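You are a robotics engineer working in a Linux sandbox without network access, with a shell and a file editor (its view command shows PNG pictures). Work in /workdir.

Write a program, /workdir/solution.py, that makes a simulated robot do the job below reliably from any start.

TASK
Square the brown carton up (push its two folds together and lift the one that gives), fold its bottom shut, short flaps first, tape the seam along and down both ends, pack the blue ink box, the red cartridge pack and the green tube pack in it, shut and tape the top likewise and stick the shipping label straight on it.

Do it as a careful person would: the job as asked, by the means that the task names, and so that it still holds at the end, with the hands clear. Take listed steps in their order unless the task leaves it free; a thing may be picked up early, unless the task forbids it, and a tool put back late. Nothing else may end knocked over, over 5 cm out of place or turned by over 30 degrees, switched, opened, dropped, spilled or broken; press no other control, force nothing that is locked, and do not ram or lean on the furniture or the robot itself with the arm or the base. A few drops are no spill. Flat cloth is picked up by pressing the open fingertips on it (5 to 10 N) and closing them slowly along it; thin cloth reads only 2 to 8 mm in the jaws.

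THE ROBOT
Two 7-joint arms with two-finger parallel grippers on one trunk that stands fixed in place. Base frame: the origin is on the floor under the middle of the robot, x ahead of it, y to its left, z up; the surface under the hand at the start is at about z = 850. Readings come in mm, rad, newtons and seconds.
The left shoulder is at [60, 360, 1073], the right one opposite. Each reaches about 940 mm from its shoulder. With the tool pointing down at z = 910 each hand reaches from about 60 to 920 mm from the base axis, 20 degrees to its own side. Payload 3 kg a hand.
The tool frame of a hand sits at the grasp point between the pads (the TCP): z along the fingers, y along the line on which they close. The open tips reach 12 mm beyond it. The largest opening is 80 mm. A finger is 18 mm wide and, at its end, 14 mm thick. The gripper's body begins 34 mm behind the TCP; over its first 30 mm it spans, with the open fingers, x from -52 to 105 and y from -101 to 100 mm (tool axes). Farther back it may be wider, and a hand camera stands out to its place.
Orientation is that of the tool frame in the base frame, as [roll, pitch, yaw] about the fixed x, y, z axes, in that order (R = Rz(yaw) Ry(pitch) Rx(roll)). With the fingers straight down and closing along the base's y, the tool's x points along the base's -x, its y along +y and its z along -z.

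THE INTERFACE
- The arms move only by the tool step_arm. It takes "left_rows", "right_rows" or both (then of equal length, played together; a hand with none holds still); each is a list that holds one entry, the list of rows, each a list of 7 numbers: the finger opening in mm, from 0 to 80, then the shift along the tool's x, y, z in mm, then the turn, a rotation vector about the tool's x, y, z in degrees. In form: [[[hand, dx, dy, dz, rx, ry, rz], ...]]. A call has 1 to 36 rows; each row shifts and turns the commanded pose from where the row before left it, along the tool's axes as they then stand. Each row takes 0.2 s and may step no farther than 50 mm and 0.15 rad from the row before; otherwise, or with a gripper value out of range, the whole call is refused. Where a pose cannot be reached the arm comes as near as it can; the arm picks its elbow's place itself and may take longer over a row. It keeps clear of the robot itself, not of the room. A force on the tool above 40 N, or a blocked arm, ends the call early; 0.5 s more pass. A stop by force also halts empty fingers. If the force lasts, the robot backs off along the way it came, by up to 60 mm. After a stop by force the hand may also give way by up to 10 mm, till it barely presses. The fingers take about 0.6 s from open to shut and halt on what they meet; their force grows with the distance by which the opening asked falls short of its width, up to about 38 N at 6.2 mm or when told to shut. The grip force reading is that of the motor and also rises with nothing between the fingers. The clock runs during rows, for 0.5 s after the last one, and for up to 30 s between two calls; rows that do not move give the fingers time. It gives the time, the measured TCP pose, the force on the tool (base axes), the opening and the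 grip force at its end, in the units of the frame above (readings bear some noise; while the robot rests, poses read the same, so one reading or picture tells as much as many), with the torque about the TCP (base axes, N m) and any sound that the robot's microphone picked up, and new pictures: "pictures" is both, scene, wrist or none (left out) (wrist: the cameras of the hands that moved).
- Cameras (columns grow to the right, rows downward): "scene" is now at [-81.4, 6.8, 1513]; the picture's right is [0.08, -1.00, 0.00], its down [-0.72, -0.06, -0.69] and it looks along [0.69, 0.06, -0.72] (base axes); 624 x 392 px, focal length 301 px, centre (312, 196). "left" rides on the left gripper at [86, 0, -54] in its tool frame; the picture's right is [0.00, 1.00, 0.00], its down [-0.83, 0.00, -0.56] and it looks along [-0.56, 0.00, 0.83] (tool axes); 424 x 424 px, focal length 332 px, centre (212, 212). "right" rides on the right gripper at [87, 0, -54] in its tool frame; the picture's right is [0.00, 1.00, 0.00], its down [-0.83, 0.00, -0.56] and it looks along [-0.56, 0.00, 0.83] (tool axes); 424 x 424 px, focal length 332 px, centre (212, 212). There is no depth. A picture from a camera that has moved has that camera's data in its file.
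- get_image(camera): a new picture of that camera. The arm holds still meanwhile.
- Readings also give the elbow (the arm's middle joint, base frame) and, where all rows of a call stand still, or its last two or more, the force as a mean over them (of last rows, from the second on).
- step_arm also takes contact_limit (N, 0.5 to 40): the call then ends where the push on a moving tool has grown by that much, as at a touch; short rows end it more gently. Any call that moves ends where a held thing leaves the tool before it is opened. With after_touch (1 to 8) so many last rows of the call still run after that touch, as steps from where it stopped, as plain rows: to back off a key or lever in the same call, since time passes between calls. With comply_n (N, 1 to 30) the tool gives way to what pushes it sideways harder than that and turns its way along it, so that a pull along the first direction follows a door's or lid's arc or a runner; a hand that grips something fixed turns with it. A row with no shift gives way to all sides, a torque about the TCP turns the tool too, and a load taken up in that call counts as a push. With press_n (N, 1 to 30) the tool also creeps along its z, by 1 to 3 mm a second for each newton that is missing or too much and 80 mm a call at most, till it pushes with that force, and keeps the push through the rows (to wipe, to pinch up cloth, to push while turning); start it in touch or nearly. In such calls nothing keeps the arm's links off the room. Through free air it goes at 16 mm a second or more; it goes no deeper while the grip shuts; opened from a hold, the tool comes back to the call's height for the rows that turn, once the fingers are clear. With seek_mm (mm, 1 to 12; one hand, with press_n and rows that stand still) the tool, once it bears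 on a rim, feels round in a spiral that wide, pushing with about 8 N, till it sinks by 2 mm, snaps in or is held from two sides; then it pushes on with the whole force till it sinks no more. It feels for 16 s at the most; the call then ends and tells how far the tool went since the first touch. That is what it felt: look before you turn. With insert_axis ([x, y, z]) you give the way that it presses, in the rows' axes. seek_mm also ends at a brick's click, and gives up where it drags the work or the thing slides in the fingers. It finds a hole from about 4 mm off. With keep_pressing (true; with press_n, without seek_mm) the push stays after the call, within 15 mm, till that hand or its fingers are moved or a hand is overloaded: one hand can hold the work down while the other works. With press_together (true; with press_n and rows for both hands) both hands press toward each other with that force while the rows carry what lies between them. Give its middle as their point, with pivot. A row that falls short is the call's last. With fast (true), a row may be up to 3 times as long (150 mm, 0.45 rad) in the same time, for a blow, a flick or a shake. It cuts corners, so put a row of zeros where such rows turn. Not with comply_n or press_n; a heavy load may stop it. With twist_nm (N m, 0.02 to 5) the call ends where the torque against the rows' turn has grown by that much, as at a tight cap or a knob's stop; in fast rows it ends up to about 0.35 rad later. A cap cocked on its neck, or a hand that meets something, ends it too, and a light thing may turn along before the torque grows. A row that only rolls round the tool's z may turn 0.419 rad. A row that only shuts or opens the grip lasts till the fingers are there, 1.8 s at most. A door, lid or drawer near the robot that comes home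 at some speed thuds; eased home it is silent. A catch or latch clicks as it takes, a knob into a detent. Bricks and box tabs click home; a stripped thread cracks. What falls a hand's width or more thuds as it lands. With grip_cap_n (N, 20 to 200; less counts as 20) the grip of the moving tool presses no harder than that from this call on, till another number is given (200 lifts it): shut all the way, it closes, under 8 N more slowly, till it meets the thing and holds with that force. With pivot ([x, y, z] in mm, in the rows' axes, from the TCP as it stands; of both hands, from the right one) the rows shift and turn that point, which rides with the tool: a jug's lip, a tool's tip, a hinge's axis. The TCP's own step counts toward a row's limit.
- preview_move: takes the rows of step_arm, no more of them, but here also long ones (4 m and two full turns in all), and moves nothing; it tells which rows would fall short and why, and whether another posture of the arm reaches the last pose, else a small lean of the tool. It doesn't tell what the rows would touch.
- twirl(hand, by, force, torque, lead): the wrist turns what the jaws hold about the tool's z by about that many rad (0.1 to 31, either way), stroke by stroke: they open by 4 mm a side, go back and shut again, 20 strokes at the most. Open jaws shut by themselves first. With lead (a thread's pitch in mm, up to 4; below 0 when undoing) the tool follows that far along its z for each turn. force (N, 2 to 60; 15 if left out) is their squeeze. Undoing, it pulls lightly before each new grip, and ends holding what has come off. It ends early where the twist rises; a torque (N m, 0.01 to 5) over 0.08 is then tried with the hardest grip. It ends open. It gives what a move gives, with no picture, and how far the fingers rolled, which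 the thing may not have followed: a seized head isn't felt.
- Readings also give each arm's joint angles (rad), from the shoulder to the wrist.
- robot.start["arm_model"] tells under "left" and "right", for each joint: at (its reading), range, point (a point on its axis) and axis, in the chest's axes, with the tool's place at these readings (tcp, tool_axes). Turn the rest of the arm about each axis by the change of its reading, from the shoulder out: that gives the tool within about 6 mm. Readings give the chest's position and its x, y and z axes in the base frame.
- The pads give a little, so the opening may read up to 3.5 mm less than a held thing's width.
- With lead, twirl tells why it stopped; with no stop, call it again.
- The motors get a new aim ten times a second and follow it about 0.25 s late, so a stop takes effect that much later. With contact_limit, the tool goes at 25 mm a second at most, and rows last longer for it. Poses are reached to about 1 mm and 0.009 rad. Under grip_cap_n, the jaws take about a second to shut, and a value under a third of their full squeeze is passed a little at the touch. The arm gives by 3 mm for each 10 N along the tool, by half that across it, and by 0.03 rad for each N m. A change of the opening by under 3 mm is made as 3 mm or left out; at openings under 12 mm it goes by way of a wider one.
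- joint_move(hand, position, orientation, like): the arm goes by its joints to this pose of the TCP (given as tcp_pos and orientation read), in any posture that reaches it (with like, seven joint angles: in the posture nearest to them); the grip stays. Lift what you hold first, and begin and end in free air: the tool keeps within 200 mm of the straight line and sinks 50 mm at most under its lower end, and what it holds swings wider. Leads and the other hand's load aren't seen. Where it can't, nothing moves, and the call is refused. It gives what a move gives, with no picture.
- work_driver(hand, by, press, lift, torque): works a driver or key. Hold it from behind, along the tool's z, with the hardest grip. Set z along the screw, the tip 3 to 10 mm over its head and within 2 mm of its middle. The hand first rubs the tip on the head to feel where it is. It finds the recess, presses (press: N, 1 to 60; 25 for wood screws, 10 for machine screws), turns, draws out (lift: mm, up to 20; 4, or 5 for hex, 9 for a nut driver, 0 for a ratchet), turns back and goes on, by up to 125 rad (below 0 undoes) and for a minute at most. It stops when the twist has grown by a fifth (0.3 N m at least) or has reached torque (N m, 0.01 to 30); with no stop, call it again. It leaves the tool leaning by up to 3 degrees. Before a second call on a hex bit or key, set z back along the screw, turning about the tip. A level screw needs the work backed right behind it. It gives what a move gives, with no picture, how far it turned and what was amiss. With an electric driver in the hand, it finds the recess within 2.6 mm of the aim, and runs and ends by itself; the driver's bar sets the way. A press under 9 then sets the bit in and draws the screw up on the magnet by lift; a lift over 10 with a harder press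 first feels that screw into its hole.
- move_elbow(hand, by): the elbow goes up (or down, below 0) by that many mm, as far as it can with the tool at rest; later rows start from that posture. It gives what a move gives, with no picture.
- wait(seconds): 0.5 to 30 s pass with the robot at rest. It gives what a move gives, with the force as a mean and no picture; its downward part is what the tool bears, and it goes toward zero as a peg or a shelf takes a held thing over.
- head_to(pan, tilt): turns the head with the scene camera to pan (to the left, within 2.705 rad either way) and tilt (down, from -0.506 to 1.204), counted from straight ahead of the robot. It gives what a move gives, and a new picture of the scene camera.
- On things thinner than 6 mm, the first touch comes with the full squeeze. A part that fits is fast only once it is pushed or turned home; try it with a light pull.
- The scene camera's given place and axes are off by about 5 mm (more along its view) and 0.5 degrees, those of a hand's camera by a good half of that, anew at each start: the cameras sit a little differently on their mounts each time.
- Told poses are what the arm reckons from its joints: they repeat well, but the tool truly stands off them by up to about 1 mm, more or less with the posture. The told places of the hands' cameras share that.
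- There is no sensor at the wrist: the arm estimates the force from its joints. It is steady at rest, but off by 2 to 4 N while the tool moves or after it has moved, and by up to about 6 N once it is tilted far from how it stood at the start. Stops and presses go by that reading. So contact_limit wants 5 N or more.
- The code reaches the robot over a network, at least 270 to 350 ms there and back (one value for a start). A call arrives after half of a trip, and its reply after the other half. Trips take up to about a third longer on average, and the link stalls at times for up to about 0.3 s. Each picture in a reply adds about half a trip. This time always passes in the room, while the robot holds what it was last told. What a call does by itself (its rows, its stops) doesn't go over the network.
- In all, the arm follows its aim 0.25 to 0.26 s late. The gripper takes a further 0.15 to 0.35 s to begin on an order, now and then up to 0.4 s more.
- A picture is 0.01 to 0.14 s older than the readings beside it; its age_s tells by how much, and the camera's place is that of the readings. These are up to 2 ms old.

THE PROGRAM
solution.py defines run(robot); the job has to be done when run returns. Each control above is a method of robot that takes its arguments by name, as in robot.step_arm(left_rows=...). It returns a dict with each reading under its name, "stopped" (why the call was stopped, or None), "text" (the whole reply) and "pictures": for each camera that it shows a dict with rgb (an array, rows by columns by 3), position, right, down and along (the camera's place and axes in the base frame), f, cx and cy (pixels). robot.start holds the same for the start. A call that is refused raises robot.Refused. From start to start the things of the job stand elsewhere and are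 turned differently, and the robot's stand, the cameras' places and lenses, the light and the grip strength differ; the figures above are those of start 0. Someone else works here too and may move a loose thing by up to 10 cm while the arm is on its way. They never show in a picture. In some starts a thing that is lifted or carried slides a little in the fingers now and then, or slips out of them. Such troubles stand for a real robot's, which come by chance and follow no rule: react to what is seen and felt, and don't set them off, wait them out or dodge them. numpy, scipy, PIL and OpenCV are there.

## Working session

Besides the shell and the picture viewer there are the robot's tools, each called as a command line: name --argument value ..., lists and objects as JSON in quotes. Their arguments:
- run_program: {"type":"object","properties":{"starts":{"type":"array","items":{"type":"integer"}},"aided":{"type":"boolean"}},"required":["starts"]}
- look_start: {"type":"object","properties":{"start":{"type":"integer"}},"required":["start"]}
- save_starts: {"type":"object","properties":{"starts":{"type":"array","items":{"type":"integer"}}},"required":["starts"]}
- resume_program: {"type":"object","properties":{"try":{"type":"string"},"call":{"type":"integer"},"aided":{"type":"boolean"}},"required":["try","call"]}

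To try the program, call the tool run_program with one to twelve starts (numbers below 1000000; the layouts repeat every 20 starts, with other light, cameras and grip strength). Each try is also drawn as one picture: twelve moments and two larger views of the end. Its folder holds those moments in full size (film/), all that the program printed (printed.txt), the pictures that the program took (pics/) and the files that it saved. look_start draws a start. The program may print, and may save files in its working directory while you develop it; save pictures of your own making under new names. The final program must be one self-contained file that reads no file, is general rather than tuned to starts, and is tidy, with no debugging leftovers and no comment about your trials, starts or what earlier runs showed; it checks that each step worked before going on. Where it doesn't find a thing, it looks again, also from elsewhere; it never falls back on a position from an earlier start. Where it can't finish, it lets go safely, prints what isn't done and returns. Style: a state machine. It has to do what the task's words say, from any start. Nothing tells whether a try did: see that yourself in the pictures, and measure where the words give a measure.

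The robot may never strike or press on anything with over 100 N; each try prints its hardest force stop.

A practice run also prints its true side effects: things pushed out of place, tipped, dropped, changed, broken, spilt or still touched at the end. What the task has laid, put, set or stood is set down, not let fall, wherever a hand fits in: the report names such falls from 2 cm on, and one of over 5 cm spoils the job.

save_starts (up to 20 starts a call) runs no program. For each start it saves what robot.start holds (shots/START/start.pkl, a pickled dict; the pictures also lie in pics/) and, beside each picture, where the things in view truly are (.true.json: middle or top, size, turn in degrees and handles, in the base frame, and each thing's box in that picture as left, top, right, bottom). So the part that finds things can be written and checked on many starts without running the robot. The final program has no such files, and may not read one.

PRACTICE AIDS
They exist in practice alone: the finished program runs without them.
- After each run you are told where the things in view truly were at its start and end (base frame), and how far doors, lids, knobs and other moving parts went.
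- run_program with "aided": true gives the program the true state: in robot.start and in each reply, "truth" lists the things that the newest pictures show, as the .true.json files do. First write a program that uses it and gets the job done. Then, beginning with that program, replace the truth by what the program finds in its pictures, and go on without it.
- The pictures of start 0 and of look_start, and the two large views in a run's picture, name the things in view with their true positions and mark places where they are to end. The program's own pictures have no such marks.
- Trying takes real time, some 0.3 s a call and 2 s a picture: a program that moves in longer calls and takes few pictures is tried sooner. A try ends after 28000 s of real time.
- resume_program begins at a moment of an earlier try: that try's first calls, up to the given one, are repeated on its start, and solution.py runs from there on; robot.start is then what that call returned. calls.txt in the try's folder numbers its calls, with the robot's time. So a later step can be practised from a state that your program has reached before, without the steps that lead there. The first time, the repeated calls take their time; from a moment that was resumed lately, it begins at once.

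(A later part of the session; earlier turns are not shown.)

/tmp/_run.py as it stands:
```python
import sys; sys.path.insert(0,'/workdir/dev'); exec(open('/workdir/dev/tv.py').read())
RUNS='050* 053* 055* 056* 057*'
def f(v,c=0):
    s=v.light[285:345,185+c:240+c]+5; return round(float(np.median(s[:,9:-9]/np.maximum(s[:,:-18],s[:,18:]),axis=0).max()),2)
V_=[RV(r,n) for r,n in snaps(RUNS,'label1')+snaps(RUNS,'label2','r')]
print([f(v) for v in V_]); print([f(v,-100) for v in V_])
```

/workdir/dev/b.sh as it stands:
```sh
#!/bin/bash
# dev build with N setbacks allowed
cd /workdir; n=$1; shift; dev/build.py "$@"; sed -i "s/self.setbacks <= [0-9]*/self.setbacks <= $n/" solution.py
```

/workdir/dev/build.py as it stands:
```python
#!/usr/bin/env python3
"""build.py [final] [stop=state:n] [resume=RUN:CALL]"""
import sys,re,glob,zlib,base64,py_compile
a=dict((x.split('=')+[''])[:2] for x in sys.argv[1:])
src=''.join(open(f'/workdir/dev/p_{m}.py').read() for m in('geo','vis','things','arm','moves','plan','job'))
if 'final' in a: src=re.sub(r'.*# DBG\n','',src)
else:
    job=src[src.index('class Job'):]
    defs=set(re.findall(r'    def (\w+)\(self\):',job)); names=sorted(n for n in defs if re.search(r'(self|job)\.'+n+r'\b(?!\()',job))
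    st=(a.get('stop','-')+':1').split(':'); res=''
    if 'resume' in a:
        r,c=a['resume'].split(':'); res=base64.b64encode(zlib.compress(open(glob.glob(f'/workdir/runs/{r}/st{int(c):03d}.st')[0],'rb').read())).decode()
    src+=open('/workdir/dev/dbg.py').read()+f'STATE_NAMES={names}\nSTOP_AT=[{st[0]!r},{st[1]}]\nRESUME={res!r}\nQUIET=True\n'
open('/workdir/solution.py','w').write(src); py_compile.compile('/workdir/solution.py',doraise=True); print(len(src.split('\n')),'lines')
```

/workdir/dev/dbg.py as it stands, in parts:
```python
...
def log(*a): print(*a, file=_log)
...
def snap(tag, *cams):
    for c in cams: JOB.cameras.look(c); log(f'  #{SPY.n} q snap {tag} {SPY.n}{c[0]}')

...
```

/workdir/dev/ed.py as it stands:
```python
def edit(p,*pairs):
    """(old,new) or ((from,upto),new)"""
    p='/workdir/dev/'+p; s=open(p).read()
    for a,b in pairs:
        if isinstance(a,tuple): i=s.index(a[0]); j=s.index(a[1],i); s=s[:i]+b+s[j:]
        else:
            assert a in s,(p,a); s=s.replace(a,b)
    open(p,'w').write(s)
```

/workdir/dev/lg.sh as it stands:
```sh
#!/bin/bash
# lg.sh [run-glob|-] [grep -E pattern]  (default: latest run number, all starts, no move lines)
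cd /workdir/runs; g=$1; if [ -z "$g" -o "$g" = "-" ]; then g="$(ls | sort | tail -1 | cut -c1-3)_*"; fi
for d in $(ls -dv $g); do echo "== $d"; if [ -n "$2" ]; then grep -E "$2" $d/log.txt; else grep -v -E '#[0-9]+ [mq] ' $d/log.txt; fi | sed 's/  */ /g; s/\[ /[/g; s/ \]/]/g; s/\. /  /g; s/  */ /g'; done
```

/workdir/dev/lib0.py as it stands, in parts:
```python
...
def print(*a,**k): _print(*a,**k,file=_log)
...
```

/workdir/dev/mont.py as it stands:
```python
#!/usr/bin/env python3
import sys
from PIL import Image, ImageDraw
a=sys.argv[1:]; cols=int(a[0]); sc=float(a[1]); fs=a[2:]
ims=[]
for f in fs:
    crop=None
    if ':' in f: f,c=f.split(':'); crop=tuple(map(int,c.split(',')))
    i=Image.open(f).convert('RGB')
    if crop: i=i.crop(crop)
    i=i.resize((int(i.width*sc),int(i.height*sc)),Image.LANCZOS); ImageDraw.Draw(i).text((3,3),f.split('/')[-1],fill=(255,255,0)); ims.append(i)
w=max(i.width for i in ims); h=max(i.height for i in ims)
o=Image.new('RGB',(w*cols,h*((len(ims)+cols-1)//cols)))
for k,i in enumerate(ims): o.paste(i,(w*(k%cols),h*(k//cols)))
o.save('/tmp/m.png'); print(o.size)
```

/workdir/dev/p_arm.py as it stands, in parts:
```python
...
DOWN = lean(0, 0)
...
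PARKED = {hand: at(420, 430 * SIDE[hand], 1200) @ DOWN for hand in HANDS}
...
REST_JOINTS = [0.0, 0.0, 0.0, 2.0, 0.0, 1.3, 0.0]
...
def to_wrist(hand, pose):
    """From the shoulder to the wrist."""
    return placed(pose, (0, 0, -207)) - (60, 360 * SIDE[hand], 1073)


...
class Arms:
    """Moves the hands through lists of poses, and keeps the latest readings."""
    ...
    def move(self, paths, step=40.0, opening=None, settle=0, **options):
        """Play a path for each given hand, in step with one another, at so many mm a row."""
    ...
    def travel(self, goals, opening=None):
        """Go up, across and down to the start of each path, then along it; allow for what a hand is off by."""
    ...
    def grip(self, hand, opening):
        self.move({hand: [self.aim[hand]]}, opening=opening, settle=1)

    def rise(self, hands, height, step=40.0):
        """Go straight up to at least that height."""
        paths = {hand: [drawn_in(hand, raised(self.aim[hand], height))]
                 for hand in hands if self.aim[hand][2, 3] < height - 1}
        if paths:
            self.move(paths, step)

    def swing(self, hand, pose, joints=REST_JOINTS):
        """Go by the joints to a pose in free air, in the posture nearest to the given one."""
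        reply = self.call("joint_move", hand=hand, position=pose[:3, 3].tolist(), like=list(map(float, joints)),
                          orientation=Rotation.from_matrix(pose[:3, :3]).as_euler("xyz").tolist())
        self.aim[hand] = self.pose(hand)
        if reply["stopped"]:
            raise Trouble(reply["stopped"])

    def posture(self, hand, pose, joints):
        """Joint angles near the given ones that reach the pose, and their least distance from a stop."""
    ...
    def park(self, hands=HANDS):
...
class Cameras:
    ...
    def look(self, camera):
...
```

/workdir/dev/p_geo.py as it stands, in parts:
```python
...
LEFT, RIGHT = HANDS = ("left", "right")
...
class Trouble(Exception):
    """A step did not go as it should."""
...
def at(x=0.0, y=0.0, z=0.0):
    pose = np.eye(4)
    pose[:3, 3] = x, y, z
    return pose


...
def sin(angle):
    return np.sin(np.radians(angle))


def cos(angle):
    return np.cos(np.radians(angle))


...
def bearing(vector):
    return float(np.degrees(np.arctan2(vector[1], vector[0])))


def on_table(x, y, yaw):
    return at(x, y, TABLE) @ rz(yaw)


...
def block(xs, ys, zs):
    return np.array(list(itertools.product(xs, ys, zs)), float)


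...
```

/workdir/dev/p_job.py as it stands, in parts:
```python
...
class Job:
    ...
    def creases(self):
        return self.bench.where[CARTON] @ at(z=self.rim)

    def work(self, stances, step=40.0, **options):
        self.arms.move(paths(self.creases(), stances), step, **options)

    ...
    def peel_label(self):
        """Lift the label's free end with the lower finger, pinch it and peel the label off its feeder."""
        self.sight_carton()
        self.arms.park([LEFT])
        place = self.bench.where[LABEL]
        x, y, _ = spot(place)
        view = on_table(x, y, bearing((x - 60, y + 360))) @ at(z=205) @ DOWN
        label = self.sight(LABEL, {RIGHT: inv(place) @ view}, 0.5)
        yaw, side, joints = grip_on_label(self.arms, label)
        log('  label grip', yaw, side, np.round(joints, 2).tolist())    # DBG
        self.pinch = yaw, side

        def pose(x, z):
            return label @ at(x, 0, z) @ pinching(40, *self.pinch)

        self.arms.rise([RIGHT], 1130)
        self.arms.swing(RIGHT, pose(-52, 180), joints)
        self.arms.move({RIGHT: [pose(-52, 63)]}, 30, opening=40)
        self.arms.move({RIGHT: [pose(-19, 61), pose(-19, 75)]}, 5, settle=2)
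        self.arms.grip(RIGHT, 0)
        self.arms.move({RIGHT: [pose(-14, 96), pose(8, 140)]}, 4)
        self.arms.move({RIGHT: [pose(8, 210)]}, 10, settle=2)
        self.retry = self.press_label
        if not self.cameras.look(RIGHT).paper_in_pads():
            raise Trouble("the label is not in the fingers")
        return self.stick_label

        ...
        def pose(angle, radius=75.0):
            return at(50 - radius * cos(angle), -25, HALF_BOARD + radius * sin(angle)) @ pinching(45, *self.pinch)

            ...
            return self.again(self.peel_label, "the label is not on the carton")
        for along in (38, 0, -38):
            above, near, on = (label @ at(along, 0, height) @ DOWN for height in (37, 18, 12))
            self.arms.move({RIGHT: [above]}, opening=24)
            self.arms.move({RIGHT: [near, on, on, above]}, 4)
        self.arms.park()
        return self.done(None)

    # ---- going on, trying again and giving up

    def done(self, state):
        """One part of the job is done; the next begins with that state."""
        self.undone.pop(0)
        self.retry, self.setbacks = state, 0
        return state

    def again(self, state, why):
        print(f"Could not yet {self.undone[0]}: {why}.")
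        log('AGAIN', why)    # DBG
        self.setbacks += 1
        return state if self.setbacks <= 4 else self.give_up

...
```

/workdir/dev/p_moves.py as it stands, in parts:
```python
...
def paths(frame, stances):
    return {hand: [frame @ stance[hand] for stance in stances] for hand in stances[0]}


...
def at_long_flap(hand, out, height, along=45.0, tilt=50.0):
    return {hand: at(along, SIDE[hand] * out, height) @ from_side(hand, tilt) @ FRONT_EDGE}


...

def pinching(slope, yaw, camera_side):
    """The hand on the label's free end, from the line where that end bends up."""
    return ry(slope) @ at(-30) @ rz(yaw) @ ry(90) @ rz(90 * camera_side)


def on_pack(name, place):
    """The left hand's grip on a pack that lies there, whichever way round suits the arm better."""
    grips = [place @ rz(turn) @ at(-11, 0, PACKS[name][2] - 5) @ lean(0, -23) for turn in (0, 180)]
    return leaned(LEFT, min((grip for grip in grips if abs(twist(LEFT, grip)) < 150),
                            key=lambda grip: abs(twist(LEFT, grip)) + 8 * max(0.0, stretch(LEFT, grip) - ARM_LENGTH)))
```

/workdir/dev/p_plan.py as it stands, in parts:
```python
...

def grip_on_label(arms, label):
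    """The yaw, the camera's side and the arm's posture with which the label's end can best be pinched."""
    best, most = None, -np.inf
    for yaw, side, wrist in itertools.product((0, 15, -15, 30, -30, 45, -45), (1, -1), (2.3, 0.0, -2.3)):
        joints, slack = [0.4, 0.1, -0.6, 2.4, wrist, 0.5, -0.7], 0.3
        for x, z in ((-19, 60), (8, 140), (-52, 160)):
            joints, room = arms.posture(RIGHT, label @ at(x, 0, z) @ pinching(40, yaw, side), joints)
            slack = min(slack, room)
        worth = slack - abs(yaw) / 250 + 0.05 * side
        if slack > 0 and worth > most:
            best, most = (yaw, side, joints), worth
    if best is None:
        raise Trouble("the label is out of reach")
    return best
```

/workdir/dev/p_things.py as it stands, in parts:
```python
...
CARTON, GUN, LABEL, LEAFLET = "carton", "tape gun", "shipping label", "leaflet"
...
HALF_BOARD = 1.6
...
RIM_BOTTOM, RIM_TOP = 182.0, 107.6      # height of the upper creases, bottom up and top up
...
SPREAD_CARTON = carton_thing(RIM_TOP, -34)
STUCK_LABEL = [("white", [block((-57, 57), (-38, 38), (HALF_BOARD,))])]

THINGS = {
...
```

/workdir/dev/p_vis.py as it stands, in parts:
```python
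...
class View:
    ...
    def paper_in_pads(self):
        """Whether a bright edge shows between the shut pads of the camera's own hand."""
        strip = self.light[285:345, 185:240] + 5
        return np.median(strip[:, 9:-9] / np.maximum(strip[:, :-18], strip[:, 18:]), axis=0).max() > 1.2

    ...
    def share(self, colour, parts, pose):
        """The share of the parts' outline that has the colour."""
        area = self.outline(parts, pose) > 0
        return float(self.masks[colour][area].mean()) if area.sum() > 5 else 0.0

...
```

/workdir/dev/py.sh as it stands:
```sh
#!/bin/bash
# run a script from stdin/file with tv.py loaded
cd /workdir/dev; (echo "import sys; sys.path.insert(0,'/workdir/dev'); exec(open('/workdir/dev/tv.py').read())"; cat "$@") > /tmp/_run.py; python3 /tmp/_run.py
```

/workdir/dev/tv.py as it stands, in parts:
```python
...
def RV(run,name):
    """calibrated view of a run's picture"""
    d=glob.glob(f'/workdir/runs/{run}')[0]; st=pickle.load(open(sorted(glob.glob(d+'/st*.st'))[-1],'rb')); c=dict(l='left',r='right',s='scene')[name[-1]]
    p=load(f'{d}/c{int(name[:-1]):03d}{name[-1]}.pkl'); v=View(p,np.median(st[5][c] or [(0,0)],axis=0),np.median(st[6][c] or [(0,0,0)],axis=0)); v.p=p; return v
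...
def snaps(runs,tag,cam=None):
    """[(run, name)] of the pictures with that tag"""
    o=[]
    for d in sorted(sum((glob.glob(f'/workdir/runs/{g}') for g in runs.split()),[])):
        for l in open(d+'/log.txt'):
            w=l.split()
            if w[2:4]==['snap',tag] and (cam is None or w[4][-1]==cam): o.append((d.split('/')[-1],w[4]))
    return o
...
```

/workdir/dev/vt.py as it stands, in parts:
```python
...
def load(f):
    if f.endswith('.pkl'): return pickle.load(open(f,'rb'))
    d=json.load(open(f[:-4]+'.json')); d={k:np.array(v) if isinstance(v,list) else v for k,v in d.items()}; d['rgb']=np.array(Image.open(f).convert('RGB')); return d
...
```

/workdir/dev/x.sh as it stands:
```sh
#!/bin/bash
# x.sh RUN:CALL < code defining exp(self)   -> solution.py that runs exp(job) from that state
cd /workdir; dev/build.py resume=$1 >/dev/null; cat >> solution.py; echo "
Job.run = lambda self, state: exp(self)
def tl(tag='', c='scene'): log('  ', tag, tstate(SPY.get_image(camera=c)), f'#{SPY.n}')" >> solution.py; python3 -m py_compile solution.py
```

```bash
cd /workdir; sed -n '/^PEEL_LABEL/,$p' runs/058_start52/log.txt | sed -n '8,36p' | cut -c1-130; echo; sed -n '/^PEEL_LABEL/,$p' runs/058_start54/log.txt | sed -n '9,26p' | cut -c1-190; grep -h "label grip\|NOTE label" runs/05[3-8]*/log.txt
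```

```text
  #334 q l[-0.21, -0.61, 0.01, 2.32, 0.0, 1.43, -0.2]
  #335 m r[ 526.2 -538.8 1054.3] F[-0.7 -0.1 -1.1] g79.9
  #335 q r[-0.22, -0.12, -0.14, 2.26, -0.02, 1.01, 0.01]
  #336 sight shipping label [ 523.4 -539.1    0.3] err [-1.6  0.9  0.3] fit [73] 0.0 
  label grip 0 1 [0.51, -0.64, -0.8, 2.73, 1.76, -0.16, -0.64]
  #337 m r[ 526.7 -538.9 1129.7] F[ 0.7 -0.3  0.2] g79.9
  #337 q r[-0.22, -0.18, -0.14, 2.12, -0.02, 1.2, 0.02]
  #338 m r[ 448.4 -539.4 1048.8] F[-1.   0.1  0.6] g79.9
  #338 q r[0.73, -0.84, -0.92, 2.67, 1.78, -0.4, -0.74]
  #339 m r[ 448.3 -539.7  932.9] F[-3.3 -0.3  0. ] g39.9
  #339 q r[0.17, -0.2, -0.62, 2.72, 2.25, 0.33, -1.09]
  #340 m r[ 481.7 -539.   944.5] F[-3.3  0.9 -1. ] g39.9
  #340 q r[0.2, -0.14, -0.6, 2.63, 2.23, 0.31, -1.0]
  #341 m r[ 482.2 -539.   944.7] F[-0.3  1.  -0.4] g0.3
  #341 q r[0.2, -0.14, -0.6, 2.63, 2.23, 0.31, -1.01]
  #342 m r[ 508.1 -539.1 1010.2] F[-2.4  0.6 -0.4] g0.3
  #342 q r[0.27, -0.26, -0.57, 2.57, 1.96, 0.14, -0.68]
  #343 m r[ 509.1 -539.5 1080.6] F[-1.7 -1.3 -0.5] g0.3
  #343 q r[0.19, -0.44, -0.46, 2.68, 1.2, 0.06, 0.08]
STICK_LABEL #344 t839
  #345 m r[ 501.2   18.8 1095. ] F[-2.3 -1.   1.5] g0.3
  #345 q r[-0.8, -1.18, 1.43, 2.25, 0.93, 0.67, 1.92]
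  #346 m r[ 522.7   16.3 1055.7] F[-3.4 -1.8  1.3] g0.3
  #346 q r[-0.88, -1.16, 1.54, 2.24, 0.99, 0.58, 1.89]
  #347 m r[492.4  20.4 986.1] F[-1.1  1.8  0.8] g0.3
  #347 q r[-0.83, -1.19, 1.68, 2.31, 1.08, 0.48, 1.94]
  #348 m r[498.   19.3 991.5] F[-2.9 -1.   0.7] g16.5
  #348 q r[-0.85, -1.18, 1.67, 2.3, 1.08, 0.48, 1.93]
  #349 m r[ 452.5   25.8 1030. ] F[-1.4 -0.8  1.9] g16.5

  #308 m r[ 425.1 -577.3 1055.9] F[-0.9  0.8  3. ] g79.8
  #308 q r[-0.39, -0.36, -0.13, 2.48, -0.06, 1.01, 0.05]
  #309 sight shipping label [ 431.9 -587.5   -3.8] err [-1.1  0.5  0.2] fit [72] 0.0 
  label grip 0 1 [0.44, -1.04, -0.94, 2.75, 2.0, -0.45, -1.15]
  #310 m r[ 425.  -576.6 1130.5] F[-1.   0.9  1.7] g79.8
  #310 q r[-0.39, -0.42, -0.13, 2.35, -0.06, 1.22, 0.05]
  #311 m r[ 357.6 -583.1 1048.7] F[ 0.6 -1.7  1.4] g79.8
  #311 q r[0.47, -1.08, -0.92, 2.71, 2.06, -0.52, -1.2]
  #312 m r[ 356.3 -582.3  932.7] F[-0.2 -1.7  2.7] g39.9
  #312 q r[0.23, -0.55, -0.98, 2.84, 2.11, 0.13, -1.26]
  #313 m r[ 389.2 -584.4  944.3] F[ 0.2 -1.5  1.6] g39.9
  #313 q r[0.32, -0.47, -0.97, 2.77, 2.15, 0.14, -1.22]
  #314 m r[ 389.5 -584.4  945.5] F[ 0.1 -1.6  3.3] g0.3
  #314 q r[0.31, -0.47, -0.96, 2.77, 2.15, 0.14, -1.22]
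  #315 m r[ 416.3 -585.8 1009.8] F[ 0.4 -0.8  0.6] g0.3
  #315 q r[0.46, -0.66, -0.94, 2.67, 2.03, -0.14, -1.04]
  #316 m r[ 416.1 -586.5 1080.1] F[-0.2 -3.1  1.5] g0.3
  #316 q r[0.61, -0.9, -0.92, 2.54, 2.1, -0.48, -1.14]
  label grip 0 1 [0.42, -0.24, -0.62, 2.5, 2.0, 0.04, -0.65]
  label grip 0 1 [0.45, -0.37, -0.62, 2.56, 2.24, -0.04, -0.92]
  label grip 15 1 [0.13, -0.87, -0.57, 2.86, 2.59, -0.22, -1.27]
  label grip 0 1 [0.32, 0.8, -0.6, 1.33, 1.45, 0.79, 0.08]
  label grip 0 1 [0.33, 0.08, -0.57, 2.24, 1.91, 0.11, -0.37]
  label grip -15 1 [0.37, -0.46, -0.63, 2.72, -1.77, 0.62, -2.97]
  label grip -15 1 [-0.05, 1.11, -0.59, 0.72, 1.44, 1.35, -0.25]
  label grip 15 1 [0.59, -0.87, -0.77, 2.84, 1.83, -0.27, -0.57]
   NOTE label [ -6.7 -25.1   1.1] 0.8659155891264456
  label grip 0 1 [0.51, -0.64, -0.8, 2.73, 1.76, -0.16, -0.64]
   NOTE label [-115.1   10.8  -46.5] 0.8396492326965237
  label grip 0 1 [0.41, -0.04, -0.53, 2.34, 1.96, 0.09, -0.49]
   NOTE label [ -8.  -25.5   0.3] 0.995941773268637
  label grip 0 1 [0.44, -1.04, -0.94, 2.75, 2.0, -0.45, -1.15]
  label grip 15 1 [0.12, -0.6, -0.64, 2.83, 1.35, 0.11, -0.11]
   NOTE label [-61.5 -27.6   0.3] 0.47558386411889597
  label grip 15 1 [0.14, -0.88, -0.58, 2.86, 2.57, -0.22, -1.26]
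   NOTE label [ -9.6 -25.7   1.6] 0.8103419654714474
```

```bash
cd /workdir && sed -n '/^STICK_LABEL/,$p' runs/058_start54/log.txt | head -12 | cut -c1-170; for s in 47 55 56 53; do echo $s; sed -n '/^STICK_LABEL/,$p' runs/058_start$s/log.txt | grep ' q ' | sed -n '1p;3p;5p' ; done; ls runs/058_start52/c3[45]*.png runs/058_start55/c3[23]*.png | sed 's/.*start//'; cd runs; python3 ../dev/mont.py 3 0.75 058_start52/c344r.png 058_start52/c35*r.png $(ls 058_start55/c3*r.png | tail -1)
```

```text
STICK_LABEL #317 t791
  #318 T right hand out of reach, approached as far as the arm can: row 21 (row 21: joint 5, 6 at its end (1 is at the shoulder); short by 21.0 mm and 0.017 rad)
  #318 m r[ 470.3  -89.  1089.2] F[-1.2 -1.6  0.4] g0.3
  #318 q r[-0.89, -0.47, 1.58, 2.06, 2.85, -0.57, -0.43]
TROUBLE stick_label a pose is out of reach
  S btf=90 bw=90 ltf=90 rtf=90 ftf=90 lw=90 rw=90 
AGAIN a pose is out of reach
RECOVER #319 t797
  #320 T right hand out of reach, approached as far as the arm can: row 1 (row 1: joint 5, 6 at its end (1 is at the shoulder); short by 22.0 mm and 0.017 rad)
  #320 m r[ 470.5  -90.6 1097.3] F[-1.1 -2.7  1.6] g0.3
  #320 q r[-0.86, -0.46, 1.54, 2.06, 2.84, -0.57, -0.42]
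TROUBLE recover joint_move was refused: it found no way there; nothing moved
47
  #344 q r[-0.72, -0.74, 1.49, 2.36, 0.9, 0.25, 1.79]
  #346 q r[-1.01, -0.61, 1.96, 2.38, 1.15, -0.08, 1.61]
  #348 q r[-0.64, -0.74, 1.62, 2.5, 1.11, 0.09, 1.72]
55
  #321 q r[-0.74, -0.63, 1.57, 2.3, 0.86, 0.19, 1.73]
  #323 q r[-1.13, -0.51, 2.1, 2.34, 0.96, -0.15, 1.65]
  #325 q r[-0.68, -0.58, 1.69, 2.46, 0.99, 0.0, 1.69]
56
  #326 q r[-1.22, -0.3, 2.19, 1.88, 2.55, -0.52, -0.13]
  #328 q r[-1.14, -0.54, 2.13, 2.04, 2.54, -0.27, 0.11]
  #330 q r[-0.87, -0.42, 1.94, 2.13, 2.48, -0.37, 0.14]
53
  #418 q r[-0.84, -1.03, 1.45, 2.28, 0.86, 0.54, 1.87]
  #420 q r[-0.93, -1.01, 1.73, 2.35, 1.01, 0.31, 1.87]
  #422 q r[-0.73, -1.11, 1.56, 2.41, 1.0, 0.48, 1.9]
52/c344r.png
52/c353r.png
55/c320r.png
55/c329r.png
(954, 318)
```

View /tmp/m.png

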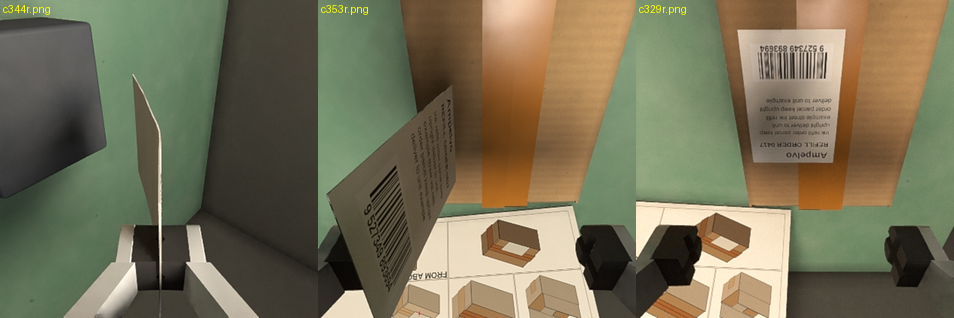

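```bash
cd /workdir && cat > /tmp/a.py <<'E'
for f in('p_arm','p_moves','p_plan'): exec(open(f'/workdir/dev/{f}.py').read())
class R: start=pickle.load(open('/workdir/shots/0/start.pkl','rb'))
A=Arms(R)
def slack(poses):
    o=[]
    for w in (2.3,0.,-2.3):
        b=(-1,None)
        for j7 in (-2.5,-.7,1.2):
            j=[np.radians(bearing(to_wrist(RIGHT,poses[0]))),0,0,2.2,w,.5,j7]; s=9
            for p in poses:
                j,r=A.posture(RIGHT,p,j); s=min(s,r)
                if s<0: break
            if s>b[0]: b=(s,j)
        o.append(b)
    s,j=max(o,key=lambda b:b[0])
    return f'{s:.2f}({j[4]:+.1f},{j[5]:+.1f})' if s>0 else '      --       '
def st(c,yaw,side): return [c@at(50-r*cos(a),-25,RIM_TOP+1.6+r*sin(a))@pinching(45,yaw,side)@at(z=-b) for a,r,b in((2,75,0),(2,75,60),(60,130,0))]
for c in((570,10,-8),(520,50,-8),(460,110,0)):
    for side in(1,-1): print(c,f'{side:+d}',*[slack(st(on_table(*c),y,side)) for y in(-30,-15,0,15,30)])
for k in(0,4,1,5,7,8,14,16):
    for side in(1,-1): print(f'{k:2d} {side:+d}',*[slack([on_table(*L[k]['label'])@at(x,0,z)@pinching(40,y,side) for x,z in((-19,60),(8,140),(-52,160))]) for y in(-30,-15,0,15,30)])
E
time dev/py.sh /tmp/a.py
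```

```text
(570, 10, -8) +1 0.54(-0.9,+1.4) 0.54(-1.0,+1.0) 0.56(-1.0,+0.7) 0.58(-1.2,+0.3) 0.19(-1.7,-0.1)
(570, 10, -8) -1 1.04(-0.9,+1.4) 0.85(-1.0,+1.0) 0.67(-1.0,+0.7) 0.58(-1.3,+0.4) 0.21(-1.7,-0.1)
(520, 50, -8) +1 0.60(-0.9,+1.5) 0.61(-0.9,+1.1) 0.64(-1.0,+0.8) 0.56(-1.2,+0.5) 0.48(-1.6,+0.1)
(520, 50, -8) -1 1.06(-0.9,+1.5) 0.87(-0.9,+1.1) 0.68(-1.0,+0.8) 0.56(-1.2,+0.4) 0.48(-1.6,+0.1)
(460, 110, 0) +1 0.60(-0.9,+1.5) 0.61(-0.9,+1.1) 0.64(-1.0,+0.8) 0.56(-1.2,+0.5) 0.48(-1.6,+0.1)
(460, 110, 0) -1 1.07(-0.9,+1.5) 0.87(-0.9,+1.1) 0.68(-1.0,+0.8) 0.56(-1.2,+0.4) 0.48(-1.6,+0.1)
 0 +1 0.76(+1.2,+0.8) 0.61(+1.0,+1.1)       --              --              --       
 0 -1 0.47(+0.1,+0.5) 0.41(+0.2,+1.0)       --              --              --       
 4 +1 0.53(+1.3,+0.0) 0.77(+1.2,+0.3) 0.77(+1.1,+0.6) 0.60(+0.7,+0.8)       --       
 4 -1 0.61(-1.3,+0.1) 0.59(+0.6,+0.1) 0.74(+0.8,+0.5) 0.61(+0.8,+0.8)       --       
 1 +1 0.35(-2.1,+0.3)       --        0.38(+2.0,+0.1) 0.33(+1.6,+0.5) 0.40(+1.4,+0.9)
 1 -1 0.41(-2.2,+0.1)       --              --              --        0.02(+1.4,+0.9)
 5 +1 0.42(-1.5,+0.8) 0.39(-1.7,+0.4) 0.18(-2.2,+0.1) 0.14(+2.5,+0.0) 0.39(+1.9,+0.4)
 5 -1 0.42(-1.5,+0.8) 0.39(-1.7,+0.4) 0.19(-2.3,+0.0)       --        0.00(-2.8,-0.1)
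 7 +1 0.08(-1.7,+0.4) 0.20(-2.2,+0.0) 0.07(+2.4,-0.0) 0.08(+1.6,+0.3) 0.12(+1.5,+0.8)
 7 -1 0.08(-1.7,+0.4) 0.21(-2.3,+0.0) 0.03(+2.7,-0.1)       --              --       
 8 +1 0.11(+2.4,+0.2) 0.51(+1.7,+0.4) 0.56(+1.3,+0.8) 0.69(+1.1,+1.1) 0.87(+1.0,+1.4)
 8 -1 0.10(+2.4,+0.2) 0.12(-0.9,-0.1)       --              --        0.07(+1.0,+1.4)
14 +1       --        0.18(+2.2,+0.0) 0.05(+1.5,+0.5) 0.15(+1.2,+0.9) 0.28(+1.1,+1.2)
14 -1 0.03(-2.6,+0.1) 0.14(+2.4,-0.0)       --              --              --       
16 +1 0.00(+2.8,-0.3) 0.07(-2.3,-0.2) 0.05(+2.6,-0.1) 0.07(+2.1,-0.3) 0.00(-2.8,-0.4)
16 -1 0.16(+2.5,-0.3) 0.10(-2.4,-0.2) 0.00(+2.2,-0.1) 0.10(+2.5,-0.2) 0.01(-2.1,-0.6)
real	0m7.252s
user	0m7.267s
sys	0m0.087s
```

```bash
cd /workdir && dev/x.sh 058_start54:319 <<'E'
def exp(self):
    a=self.arms
    def sw(tag,p,j=REST_JOINTS):
        try: a.swing(RIGHT,p,j); log('OK',tag); return True
        except Trouble as e: log('NO',tag,e)
    p=a.pose(RIGHT)
    if sw('down here',at(*p[:3,3])@at(z=60)@DOWN): return
    q=self.creases()@at(50-130*cos(60),-25,190)@pinching(45,0,1)
    if sw('carton',q,a.posture(RIGHT,q,[.8,0,0,2.2,-1,.7,-2.8])[0]): return
    if sw('park same',PARKED[RIGHT],a.reading['right_joint angles']): return
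    a.move({RIGHT:[at(20,-40,0)@p]})
    if sw('backed',PARKED[RIGHT]): return
E
```

```text
(no output)
```

resume_program --try "058_start54" --call 319 --aided true

```text
start 54: the program ran to its end; ended at 801 s after 5 calls; force stops 0; side effects: ord label is still touched; picture: runs/059_start54/film.png
truly, at the start (base frame, mm): brown carton middle [462.0, -25.0, 852.0], turned -96.0 degrees; blue ink box middle [445.0, 307.0, 872.0], turned 39.0 degrees; brown carton inside top [415.0, -21.0, 928.0], turned -96.0 degrees; red cartridge pack middle [620.0, 259.0, 867.0], turned 12.0 degrees; green tube pack middle [447.0, 171.0, 863.0], turned 22.0 degrees; shipping label middle [433.0, -588.0, 925.0], turned -94.0 degrees; brown carton back top flap middle [537.0, -184.0, 861.0], turned to 0.0 degrees (shut 90.0, open 0.0); red tape gun middle [514.0, -392.0, 879.0], turned 21.0 degrees; brown carton left wall middle [465.0, 10.0, 858.0], turned to 2.0 degrees (shut 90.0, open 0.0); brown carton left top flap middle [552.0, 1.0, 858.0], turned to 0.0 degrees (shut 90.0, open 0.0); brown carton left bottom flap middle [378.0, 18.0, 858.0], turned to 0.0 degrees (shut 90.0, open 0.0); carton leaflet middle [840.0, -8.0, 983.0], turned -94.0 degrees; brown carton back wall middle [447.0, -175.0, 861.0], turned to 178.0 degrees (shut 90.0, open 0.0); brown carton front top flap middle [552.0, -35.0, 852.0], turned to 0.0 degrees (shut 90.0, open 0.0); brown carton front bottom flap middle [371.0, -16.0, 852.0], turned to 0.0 degrees (shut 90.0, open 0.0); brown carton back bottom flap middle [356.0, -165.0, 861.0], turned to 0.0 degrees (shut 90.0, open 0.0)
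truly, at the end (base frame, mm): brown carton middle [531.0, 126.0, 905.0], turned -8.0 degrees; blue ink box middle [590.0, 43.0, 879.0], turned 82.0 degrees; brown carton inside top [521.0, 50.0, 858.0], turned -8.0 degrees; red cartridge pack middle [518.0, 53.0, 870.0], turned -97.0 degrees; green tube pack middle [520.0, 55.0, 900.0], turned 82.0 degrees; shipping label middle [520.0, -135.0, 1049.0], turned -97.0 degrees; brown carton back top flap middle [515.0, 12.0, 958.0], turned to 90.0 degrees (shut 90.0, open 0.0); brown carton back wall middle [510.0, -26.0, 905.0], turned to 89.9 degrees (shut 90.0, open 0.0); brown carton left top flap middle [447.0, 60.0, 954.0], turned to 89.9 degrees (shut 90.0, open 0.0); brown carton front top flap middle [526.0, 89.0, 958.0], turned to 90.2 degrees (shut 90.0, open 0.0); brown carton left wall middle [410.0, 65.0, 905.0], turned to 90.1 degrees (shut 90.0, open 0.0); brown carton left bottom flap middle [447.0, 60.0, 855.0], turned to 89.7 degrees (shut 90.0, open 0.0); red tape gun middle [511.0, -378.0, 879.0], turned 23.0 degrees; carton leaflet middle [840.0, -8.0, 983.0], turned -94.0 degrees
truly, parts that move: brown carton back top flap turns from 90 (shut) to 0 (open) degrees: 0 at the start, -70.2 to 90.3 on the way, 90 at the end; brown carton left wall turns from 90 (shut) to 0 (open) degrees: 2 at the start, 2 to 126.7 on the way, 90.1 at the end; brown carton left top flap turns from 90 (shut) to 0 (open) degrees: 0 at the start, -2.2 to 101.5 on the way, 89.9 at the end; brown carton left bottom flap turns from 90 (shut) to 0 (open) degrees: 0 at the start, 0 to 90 on the way, 89.7 at the end; brown carton back wall turns from 90 (shut) to 0 (open) degrees: 178 at the start, 53.3 to 178 on the way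, 89.9 at the end; brown carton front top flap turns from 90 (shut) to 0 (open) degrees: 0 at the start, -69.6 to 90.3 on the way, 90.2 at the end; brown carton front bottom flap turns from 90 (shut) to 0 (open) degrees: 0 at the start, 0 to 90.3 on the way, 90 at the end; brown carton back bottom flap turns from 90 (shut) to 0 (open) degrees: 0 at the start, 0 to 90.3 on the way, 90 at the end
```

```bash
cd /workdir && dev/lg.sh - . | cut -c1-150
```

```text
== 059_start54
NO down here joint_move was refused: it found no way there; nothing moved
NO carton joint_move was refused: it found no way there; nothing moved
NO park same joint_move was refused: it found no way there; nothing moved
 #320 m r[490.9 -129.7 1088.9] F[2.3 -2.2 3.3] g0.3
 #320 q r[-0.86, -0.37, 1.51, 2.13, 2.68, -0.53, -0.34]
NO backed joint_move was refused: it found no way there; nothing moved
END #320 t800
```

```bash
cd /workdir && dev/x.sh 058_start52:344 <<'E'
def exp(self):
    a=self.arms
    def sw(tag,p,j=REST_JOINTS):
        try: a.swing(RIGHT,p,j); log('OK',tag); return True
        except Trouble as e: log('NO',tag,e)
    p=a.pose(RIGHT)
    sw('same',at(30,0,0)@p,a.reading['right_joint angles'])
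    q=self.creases()@at(50-130*cos(60),-25,190)@pinching(45,0,1)
    if sw('carton',q,a.posture(RIGHT,q,[.8,0,0,2.2,-1,.7,-2.8])[0]): return
E
```

```text
(no output)
```

resume_program --try "058_start52" --call 344

```text
start 52: the program ran to its end; ended at 848 s after 2 calls; force stops 0; side effects: ord label is still touched; picture: runs/060_start52/film.png
truly, at the start (base frame, mm): brown carton middle [500.0, -25.0, 852.0], turned -90.0 degrees; blue ink box middle [440.0, 300.0, 872.0], turned -11.0 degrees; brown carton inside top [453.0, -25.0, 928.0], turned -90.0 degrees; red cartridge pack middle [509.0, 170.0, 867.0], turned 177.0 degrees; green tube pack middle [624.0, 317.0, 863.0], turned -31.0 degrees; shipping label middle [525.0, -540.0, 925.0], turned -90.0 degrees; brown carton back top flap middle [591.0, -175.0, 861.0], turned to 0.0 degrees (shut 90.0, open 0.0); red tape gun middle [519.0, -401.0, 879.0], turned 10.0 degrees; brown carton back wall middle [500.0, -175.0, 861.0], turned to 178.0 degrees (shut 90.0, open 0.0); brown carton left wall middle [500.0, 10.0, 858.0], turned to 2.0 degrees (shut 90.0, open 0.0); brown carton left top flap middle [587.0, 10.0, 858.0], turned to 0.0 degrees (shut 90.0, open 0.0); brown carton left bottom flap middle [413.0, 10.0, 858.0], turned to 0.0 degrees (shut 90.0, open 0.0); brown carton back bottom flap middle [409.0, -175.0, 861.0], turned to 0.0 degrees (shut 90.0, open 0.0); brown carton front top flap middle [591.0, -25.0, 852.0], turned to 0.0 degrees (shut 90.0, open 0.0); carton leaflet middle [869.0, -70.0, 983.0], turned -90.0 degrees; label feeder middle [551.0, -540.0, 887.0], turned -90.0 degrees
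truly, at the end (base frame, mm): brown carton middle [548.0, 117.0, 905.0], turned -7.0 degrees; blue ink box middle [613.0, 38.0, 879.0], turned -93.0 degrees; brown carton inside top [538.0, 41.0, 858.0], turned -7.0 degrees; red cartridge pack middle [538.0, 45.0, 870.0], turned 83.0 degrees; green tube pack middle [538.0, 43.0, 900.0], turned -96.0 degrees; shipping label middle [530.0, 14.0, 1128.0], turned -96.0 degrees; brown carton back top flap middle [536.0, 3.0, 958.0], turned to 89.8 degrees (shut 90.0, open 0.0); brown carton left top flap middle [466.0, 51.0, 954.0], turned to 89.9 degrees (shut 90.0, open 0.0); brown carton front top flap middle [543.0, 80.0, 958.0], turned to 90.2 degrees (shut 90.0, open 0.0); brown carton right top flap middle [612.0, 31.0, 954.0], turned to 89.9 degrees (shut 90.0, open 0.0); brown carton back wall middle [531.0, -35.0, 905.0], turned to 90.9 degrees (shut 90.0, open 0.0); brown carton left wall middle [429.0, 55.0, 905.0], turned to 89.1 degrees (shut 90.0, open 0.0); brown carton right wall middle [650.0, 27.0, 905.0], turned to 89.1 degrees (shut 90.0, open 0.0); brown carton left bottom flap middle [466.0, 51.0, 855.0], turned to 89.7 degrees (shut 90.0, open 0.0); brown carton front bottom flap middle [543.0, 80.0, 852.0], turned to 90.0 degrees (shut 90.0, open 0.0); carton leaflet middle [869.0, -70.0, 983.0], turned -90.0 degrees
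truly, parts that move: brown carton back top flap turns from 90 (shut) to 0 (open) degrees: 0 at the start, -72.3 to 90.3 on the way, 89.8 at the end; brown carton back wall turns from 90 (shut) to 0 (open) degrees: 178 at the start, 53.1 to 178 on the way, 90.9 at the end; brown carton left wall turns from 90 (shut) to 0 (open) degrees: 2 at the start, 2 to 126.9 on the way, 89.1 at the end; brown carton left top flap turns from 90 (shut) to 0 (open) degrees: 0 at the start, -3.1 to 101 on the way, 89.9 at the end; brown carton left bottom flap turns from 90 (shut) to 0 (open) degrees: 0 at the start, 0 to 90 on the way, 89.7 at the end; brown carton back bottom flap turns from 90 (shut) to 0 (open) degrees: 0 at the start, 0 to 90.3 on the way, 90 at the end; brown carton front top flap turns from 90 (shut) to 0 (open) degrees: 0 at the start, -71.7 to 90.3 on the way, 90.2 at the end; brown carton front bottom flap turns from 90 (shut) to 0 (open) degrees: 0 at the start, 0 to 90.3 on the way, 90 at the end
```

```bash
cd /workdir && dev/lg.sh - . | cut -c1-150
```

```text
== 060_start52
 #345 m r[538.7 -539.4 1080.6] F[-2 -0.7 -1.7] g0.3
 #345 q r[0.27, -0.35, -0.51, 2.58, 1.28, 0.06, 0.02]
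OK same
 #346 m r[501.1 19.4 1168.9] F[-1.9 -0.5 -0.1] g0.3
 #346 q r[0.8, -0.15, 0.03, 2.15, -0.88, 0.84, -3.24]
OK carton
END #346 t848
```

```bash
cd /workdir && cat > /tmp/e.py <<'E'
import sys; sys.path.insert(0,'/workdir/dev')
from ed import edit
edit('p_plan.py',(('def grip_on_label(arms, label):','    if best is None:'),'''def grip_on_label(arms, label, creases):
    """How the label's end is best pinched, and the arm's postures for that at the feeder and at the carton."""
    def follow(poses, joints):
        slack = 0.3
        for pose in poses:
            joints, room = arms.posture(RIGHT, pose, joints)
            slack = min(slack, room)
        return slack, joints

    best, most = None, -np.inf
    for yaw, side in itertools.product((0, 15, -15, 30, -30, -45), (1, -1)):
        laying, at_carton = follow([creases @ laying_label(*key, (yaw, side)) for key in ((2, 75), (65, 200))],
                                   [0.8, -0.1, 0.0, 2.2, -1.0, 0.8, -1.5 - 1.5 * side])
        for wrist in (2.3, 0.0, -2.3):
            peeling, at_feeder = follow([label @ peeling_label(*key, (yaw, side)) for key in ((-19, 60), (8, 200), (-52, 160))],
                                        [0.4, 0.1, -0.6, 2.4, wrist, 0.5, -0.7])
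            worth = min(laying, peeling) - abs(yaw) / 250 + 0.05 * side
            if min(laying, peeling) > 0 and worth > most:
                best, most = ((yaw, side), at_feeder, at_carton), worth
'''))
edit('p_moves.py',('''def on_pack(name, place):''','''def peeling_label(along, height, pinch):
    return at(along, 0, height) @ pinching(40, *pinch)


def laying_label(angle, radius, pinch):
    """On an arc about the place where the label's hanging edge meets the carton."""
    return LABEL_PLACE @ at(55 - radius * cos(angle), 0, radius * sin(angle)) @ pinching(45, *pinch)


def on_pack(name, place):'''),
('''def pinching(slope''','''LABEL_PLACE = at(-5, -25, HALF_BOARD)


def pinching(slope'''))
edit('p_things.py',('''STUCK_LABEL = [("white", [block((-57, 57), (-38, 38), (HALF_BOARD,))])]
''',''))
edit('p_job.py',(('        yaw, side, joints = grip_on_label','    # ---- going on'),'''        self.pinch, at_feeder, at_carton = grip_on_label(self.arms, label, self.creases())
        log('  label grip', self.pinch, np.round(at_feeder, 2).tolist(), np.round(at_carton, 2).tolist())    # DBG

        def way(*keys):
            return [label @ peeling_label(*key, self.pinch) for key in keys]

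        self.arms.rise([RIGHT], 1130)
        self.arms.swing(RIGHT, *way((-52, 160)), at_feeder)
        self.arms.travel({RIGHT: way((-52, 160), (-52, 100), (-52, 63))}, 40)
        self.arms.move({RIGHT: way((-52, 63), (-19, 61), (-19, 75))}, 5, settle=2)
        self.arms.grip(RIGHT, 0)
        self.arms.move({RIGHT: way((-14, 96), (8, 140))}, 4)
        self.arms.move({RIGHT: way((8, 200))}, 10, settle=2)
        if not self.cameras.look(RIGHT).paper_in_pads():
            raise Trouble("the label is not in the fingers")
        self.retry = self.press_label
        self.arms.swing(RIGHT, self.creases() @ laying_label(65, 200, self.pinch), at_carton)
        return self.stick_label

    def stick_label(self):
        """Set the hanging edge on the carton and lay the label down from it.

        The left hand pins it there while the right one draws its finger off the glue.
        """
        def way(*keys):
            return [{RIGHT: laying_label(*key, self.pinch)} for key in keys]

        self.arms.travel(paths(self.creases(), [at_long_flap(LEFT, 130, 70, 67, 55)]), 50)
        self.arms.travel(paths(self.creases(), way((65, 200), (60, 130))))
        self.work(way((59, 85)), 15)
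        self.work(way(*((angle, 75) for angle in (59, 59, 59, 52, 45, 38, 30, 22, 15, 8, 2))), 4)
        self.work([at_long_flap(LEFT, -20, 20, 67, 55)], 20)
        self.work([at_long_flap(LEFT, -20, -1.5, 67, 55)], 3, settle=3)
        laid, normal = laying_label(2, 75, self.pinch), np.array([sin(45), 0, cos(45)])
        self.work([{RIGHT: at(*8 * normal) @ laid}], 3, opening=16, settle=4)
        self.work([{RIGHT: at(*up * normal) @ laid @ at(z=-back)} for up, back in ((5, 12), (2, 30), (2, 60))], 3)
        self.work([at_long_flap(LEFT, -20, 20, 67, 55), at_long_flap(LEFT, 130, 70, 67, 55)], 15)
        self.arms.park()
        return self.press_label

    def press_label(self):
        """See that the label lies straight in its place, and press it on all along."""
        def way(along, *heights):
            return [{RIGHT: LABEL_PLACE @ at(along, 0, height + 12) @ DOWN} for height in heights]

        self.arms.travel(paths(self.creases(), way(0, 130)), 80)
        snap('label4', RIGHT)    # DBG
        if self.cameras.look(RIGHT).share("card", [block((-50, 50), (-33, 33), (0,))], self.creases() @ LABEL_PLACE) > 0.3:
            return self.again(self.peel_label, "the label is not in its place")
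        for along in (38, 0, -38):
            self.work(way(along, 25), opening=24)
            self.work(way(along, 0, 0, 25), 4)
        self.arms.park()
        return self.done(None)

'''))
E
python3 /tmp/e.py; dev/b.sh 4; cat > /tmp/a.py <<'E'
for f in('p_arm','p_moves'): exec(open(f'/workdir/dev/{f}.py').read())
S=snaps('050* 053* 055* 056* 057*','label4')+[(d.split('/')[-1],sorted(glob.glob(d+'/c*r.pkl'))[-1][-8:-4]) for d in sorted(glob.glob('/workdir/runs/058*'))]
print([(r[-2:],round((v:=RV(r,n)).share('card',[block((-50, 50), (-33, 33), (0,))],v.p['where'][CARTON]@at(z=RIM_TOP)@LABEL_PLACE),2)) for r,n in S])
E
dev/py.sh /tmp/a.py; grep -v ' q ' runs/058_start53/log.txt | grep -B22 -m1 '^TROUBLE' | cut -c1-100; grep "NOTE heard" runs/058*/log.txt | cut -c15-; grep -h "^PEEL" runs/058_start5[24]/log.txt
```

```text
1501 lines
[('45', 0.0), ('46', 0.0), ('41', 0.0), ('44', 0.0), ('49', 0.0), ('50', 0.0), ('40', 0.0), ('47', 0.0), ('52', 0.92), ('53', 0.0), ('54', 0.0), ('55', 0.0), ('56', 0.0)]
  #267 m r[ 574.6 -346.4  989.9] F[-0.9 -0.1 -1. ] g79.8
  #268 sight tape gun [ 545.9 -349.5    3.9] err [ 1.9 -0.5  0.9] fit [83] 0.0 
  #269 m r[ 602.8 -345.8  918.1] F[-0.8 -0.2 -0.9] g50.0
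  #270 m r[ 602.6 -346.1  881.3] F[-0.7  0.7 -0.8] g50.0
  #271 m r[ 602.7 -346.6  881.7] F[-2.8  0.3 -0.2] g22.0
  #272 m r[ 602.9 -345.7  981.8] F[-0.9 -0.2 -5.8] g22.0
  #273 m r[ 684.3 -177.8 1180.4] F[ 0.4  1.2 -3.5] g22.0
   NOTE gun 28.0 [58.6  2.7 -0.1] [ 0.3  0.  13.7]
TAPE #275 t661
  #276 m r[ 796.6  -22.1 1075.5] F[ 1.2  0.8 -4.6] g22.0
  #277 m r[ 790.2  -21.  1074.3] F[ 1.1  1.3 -4.8] g22.0
  #278 m r[ 779.   -20.8 1070.1] F[ 6.9  0.2 -2.9] g22.0
  #279 m r[ 772.8  -20.2 1070.4] F[ 6.8  0.  -3.5] g22.8
  #280 m r[ 767.1  -19.8 1069.5] F[ 6.5  1.1 -4.4] g23.4
  #281 T heard: rip
  #281 m r[ 761.8  -19.7 1070. ] F[ 6.2  1.2 -4.6] g24.1
  #282 m r[ 789.7  -21.4 1075.8] F[ 1.3  0.9 -5. ] g22.0
  #283 m r[ 789.7  -21.3 1104.3] F[ 1.7  1.8 -4.4] g22.0
  #284 m r[ 779.1  -21.2 1100.4] F[ 6.   0.8 -3. ] g22.0
  #285 m r[ 772.5  -20.6 1100. ] F[ 6.1  0.8 -3.3] g22.8
  #286 m r[ 766.4  -19.9 1100.2] F[ 6.1  0.7 -4.4] g23.8
  #287 m r[ 761.8  -19.4 1100.1] F[ 6.9 -0.2 -4.5] g24.1
TROUBLE tape the tape does not take hold
47/log.txt:   NOTE heard [112 -44][118 -14][98.  10.5][-120  -17][-120  -44] 13 0
47/log.txt:   NOTE heard [118 -44][118 -14][98.  10.5][-120  -17][-120  -44] 13 0
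52/log.txt:   NOTE heard [118 -44][118 -14][98. 12.][-120  -17][-120  -44] 13 0
52/log.txt:   NOTE heard [118 -44][118 -14][98.  13.5][-120  -17][-120  -44] 13 0
53/log.txt:   NOTE heard [118 -44][118 -14][98.  10.5][-114  -17][-114  -44] 12 0
53/log.txt:   NOTE heard [118 -44][118 -14][98.  10.5][-120  -17][-120  -44] 13 0
54/log.txt:   NOTE heard [118 -44][118 -14][98. 12.][-120  -17][-120  -44] 13 0
54/log.txt:   NOTE heard [118 -44][118 -14][98.  10.5][-120  -17][-120  -44] 13 0
55/log.txt:   NOTE heard [118 -44][118 -14][98.  10.5][-120  -17][-120  -44] 13 0
55/log.txt:   NOTE heard [118 -44][118 -14][98.  13.5][-114  -17][-114  -44] 13 0
56/log.txt:   NOTE heard [118 -44][118 -14][98.  10.5][-120  -17][-120  -44] 13 0
56/log.txt:   NOTE heard [118 -44][118 -14][98.  10.5][-120  -17][-120  -44] 13 0
PEEL_LABEL #329 t807
PEEL_LABEL #302 t758
```

```bash
cd /workdir && for d in runs/05[78]*; do echo -n "${d:5} "; grep -h "NOTE gun" $d/log.txt | sed 's/NOTE gun//; s/  */ /g; s/\[ /[/g' | awk '{printf "%s ", $0}' | sed 's/  */ /g'; echo; done; cd runs; python3 ../dev/mont.py 4 0.6 $(grep -B0 "NOTE gun" -B1 058_start53/log.txt | grep ' q ' | head -4 | awk '{printf "058_start53/c%03dr.png ", substr($1,2)+1}')
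```

```text
057_start40  35.3 [58. -5.2 6.5] [1.5 0. 23. ] 34.7 [58.6 -4.9 6. ] [-0.2 0. -2.4] 35.1 [58.2 3.2 -0.9] [0. 0. 6.6] 34.7 [57.7 3. 0.1] [0.1 0. 7.6] 
057_start47  35.0 [55. 2.2 0.6] [0.1 0. 6.2] 34.8 [54.1 2.8 -0.1] [0. 0. 6.4] 
057_start52  35.8 [56.6 3.3 -0.2] [0. 0. 5.4] 36.3 [56.6 3. -0.2] [0. 0. 4.6] 
057_start53 
057_start54 
057_start55 
057_start56 
058_start47  35.4 [57.6 3.3 0.2] [0.1 0. 9.1] 35.0 [56.3 3.1 0.3] [-0.1 0. -1.7] 34.6 [57.3 2.2 0.1] [0.2 0. 9.7] 35.2 [57.1 2. 0.6] [-0.1 0. -6.1] 
058_start52  35.8 [56.5 3.6 0.3] [0. 0. 2.8] 36.4 [56. 3.8 -0.4] [0. 0. 3.8] 35.6 [56.5 3. 0.5] [0.1 0. 7.3] 36.1 [55.8 3.3 0.6] [-0.1 0. -4.7] 
058_start53  27.7 [57.7 3.5 -0.2] [0. 0. 5.8] 27.8 [56.5 3.4 -0.3] [0. 0. 4.1] 28.0 [58.6 2.7 -0.1] [0.3 0. 13.7] 27.5 [45.8 2.6 0.3] [-0.2 0. -8.1] 28.0 [58.1 3.7 -0.1] [0.2 0. 11.2] 28.0 [58.6 2.8 0.7] [-0.1 0. -5.8] 
058_start54  32.4 [56.6 2.6 -0.4] [0. 0. 1.7] 31.7 [56.1 2.8 0.2] [0. 0. 4.8] 31.9 [58. 2.4 0.7] [0. 0. 4.5] 32.0 [58.2 2.6 0.8] [0. 0. 4.7] 
058_start55  26.9 [57.6 2. 0.3] [0. 0. 0.8] 26.9 [55.8 2.5 0.3] [0. 0. 4.] 27.1 [57.4 2.3 0. ] [0. 0. 3.] 27.2 [56. 3.3 0.2] [0. 0. 2.9] 
058_start56  29.7 [59. 2.7 -0.3] [0. 0. 3.6] 30.1 [58.8 3. 0. ] [0. 0. 2.1] 30.4 [57.7 3.2 -0.1] [0. 0. 3.3] 30.4 [58. 2.7 0.4] [0. 0. 2.2] 
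(1016, 254)
```

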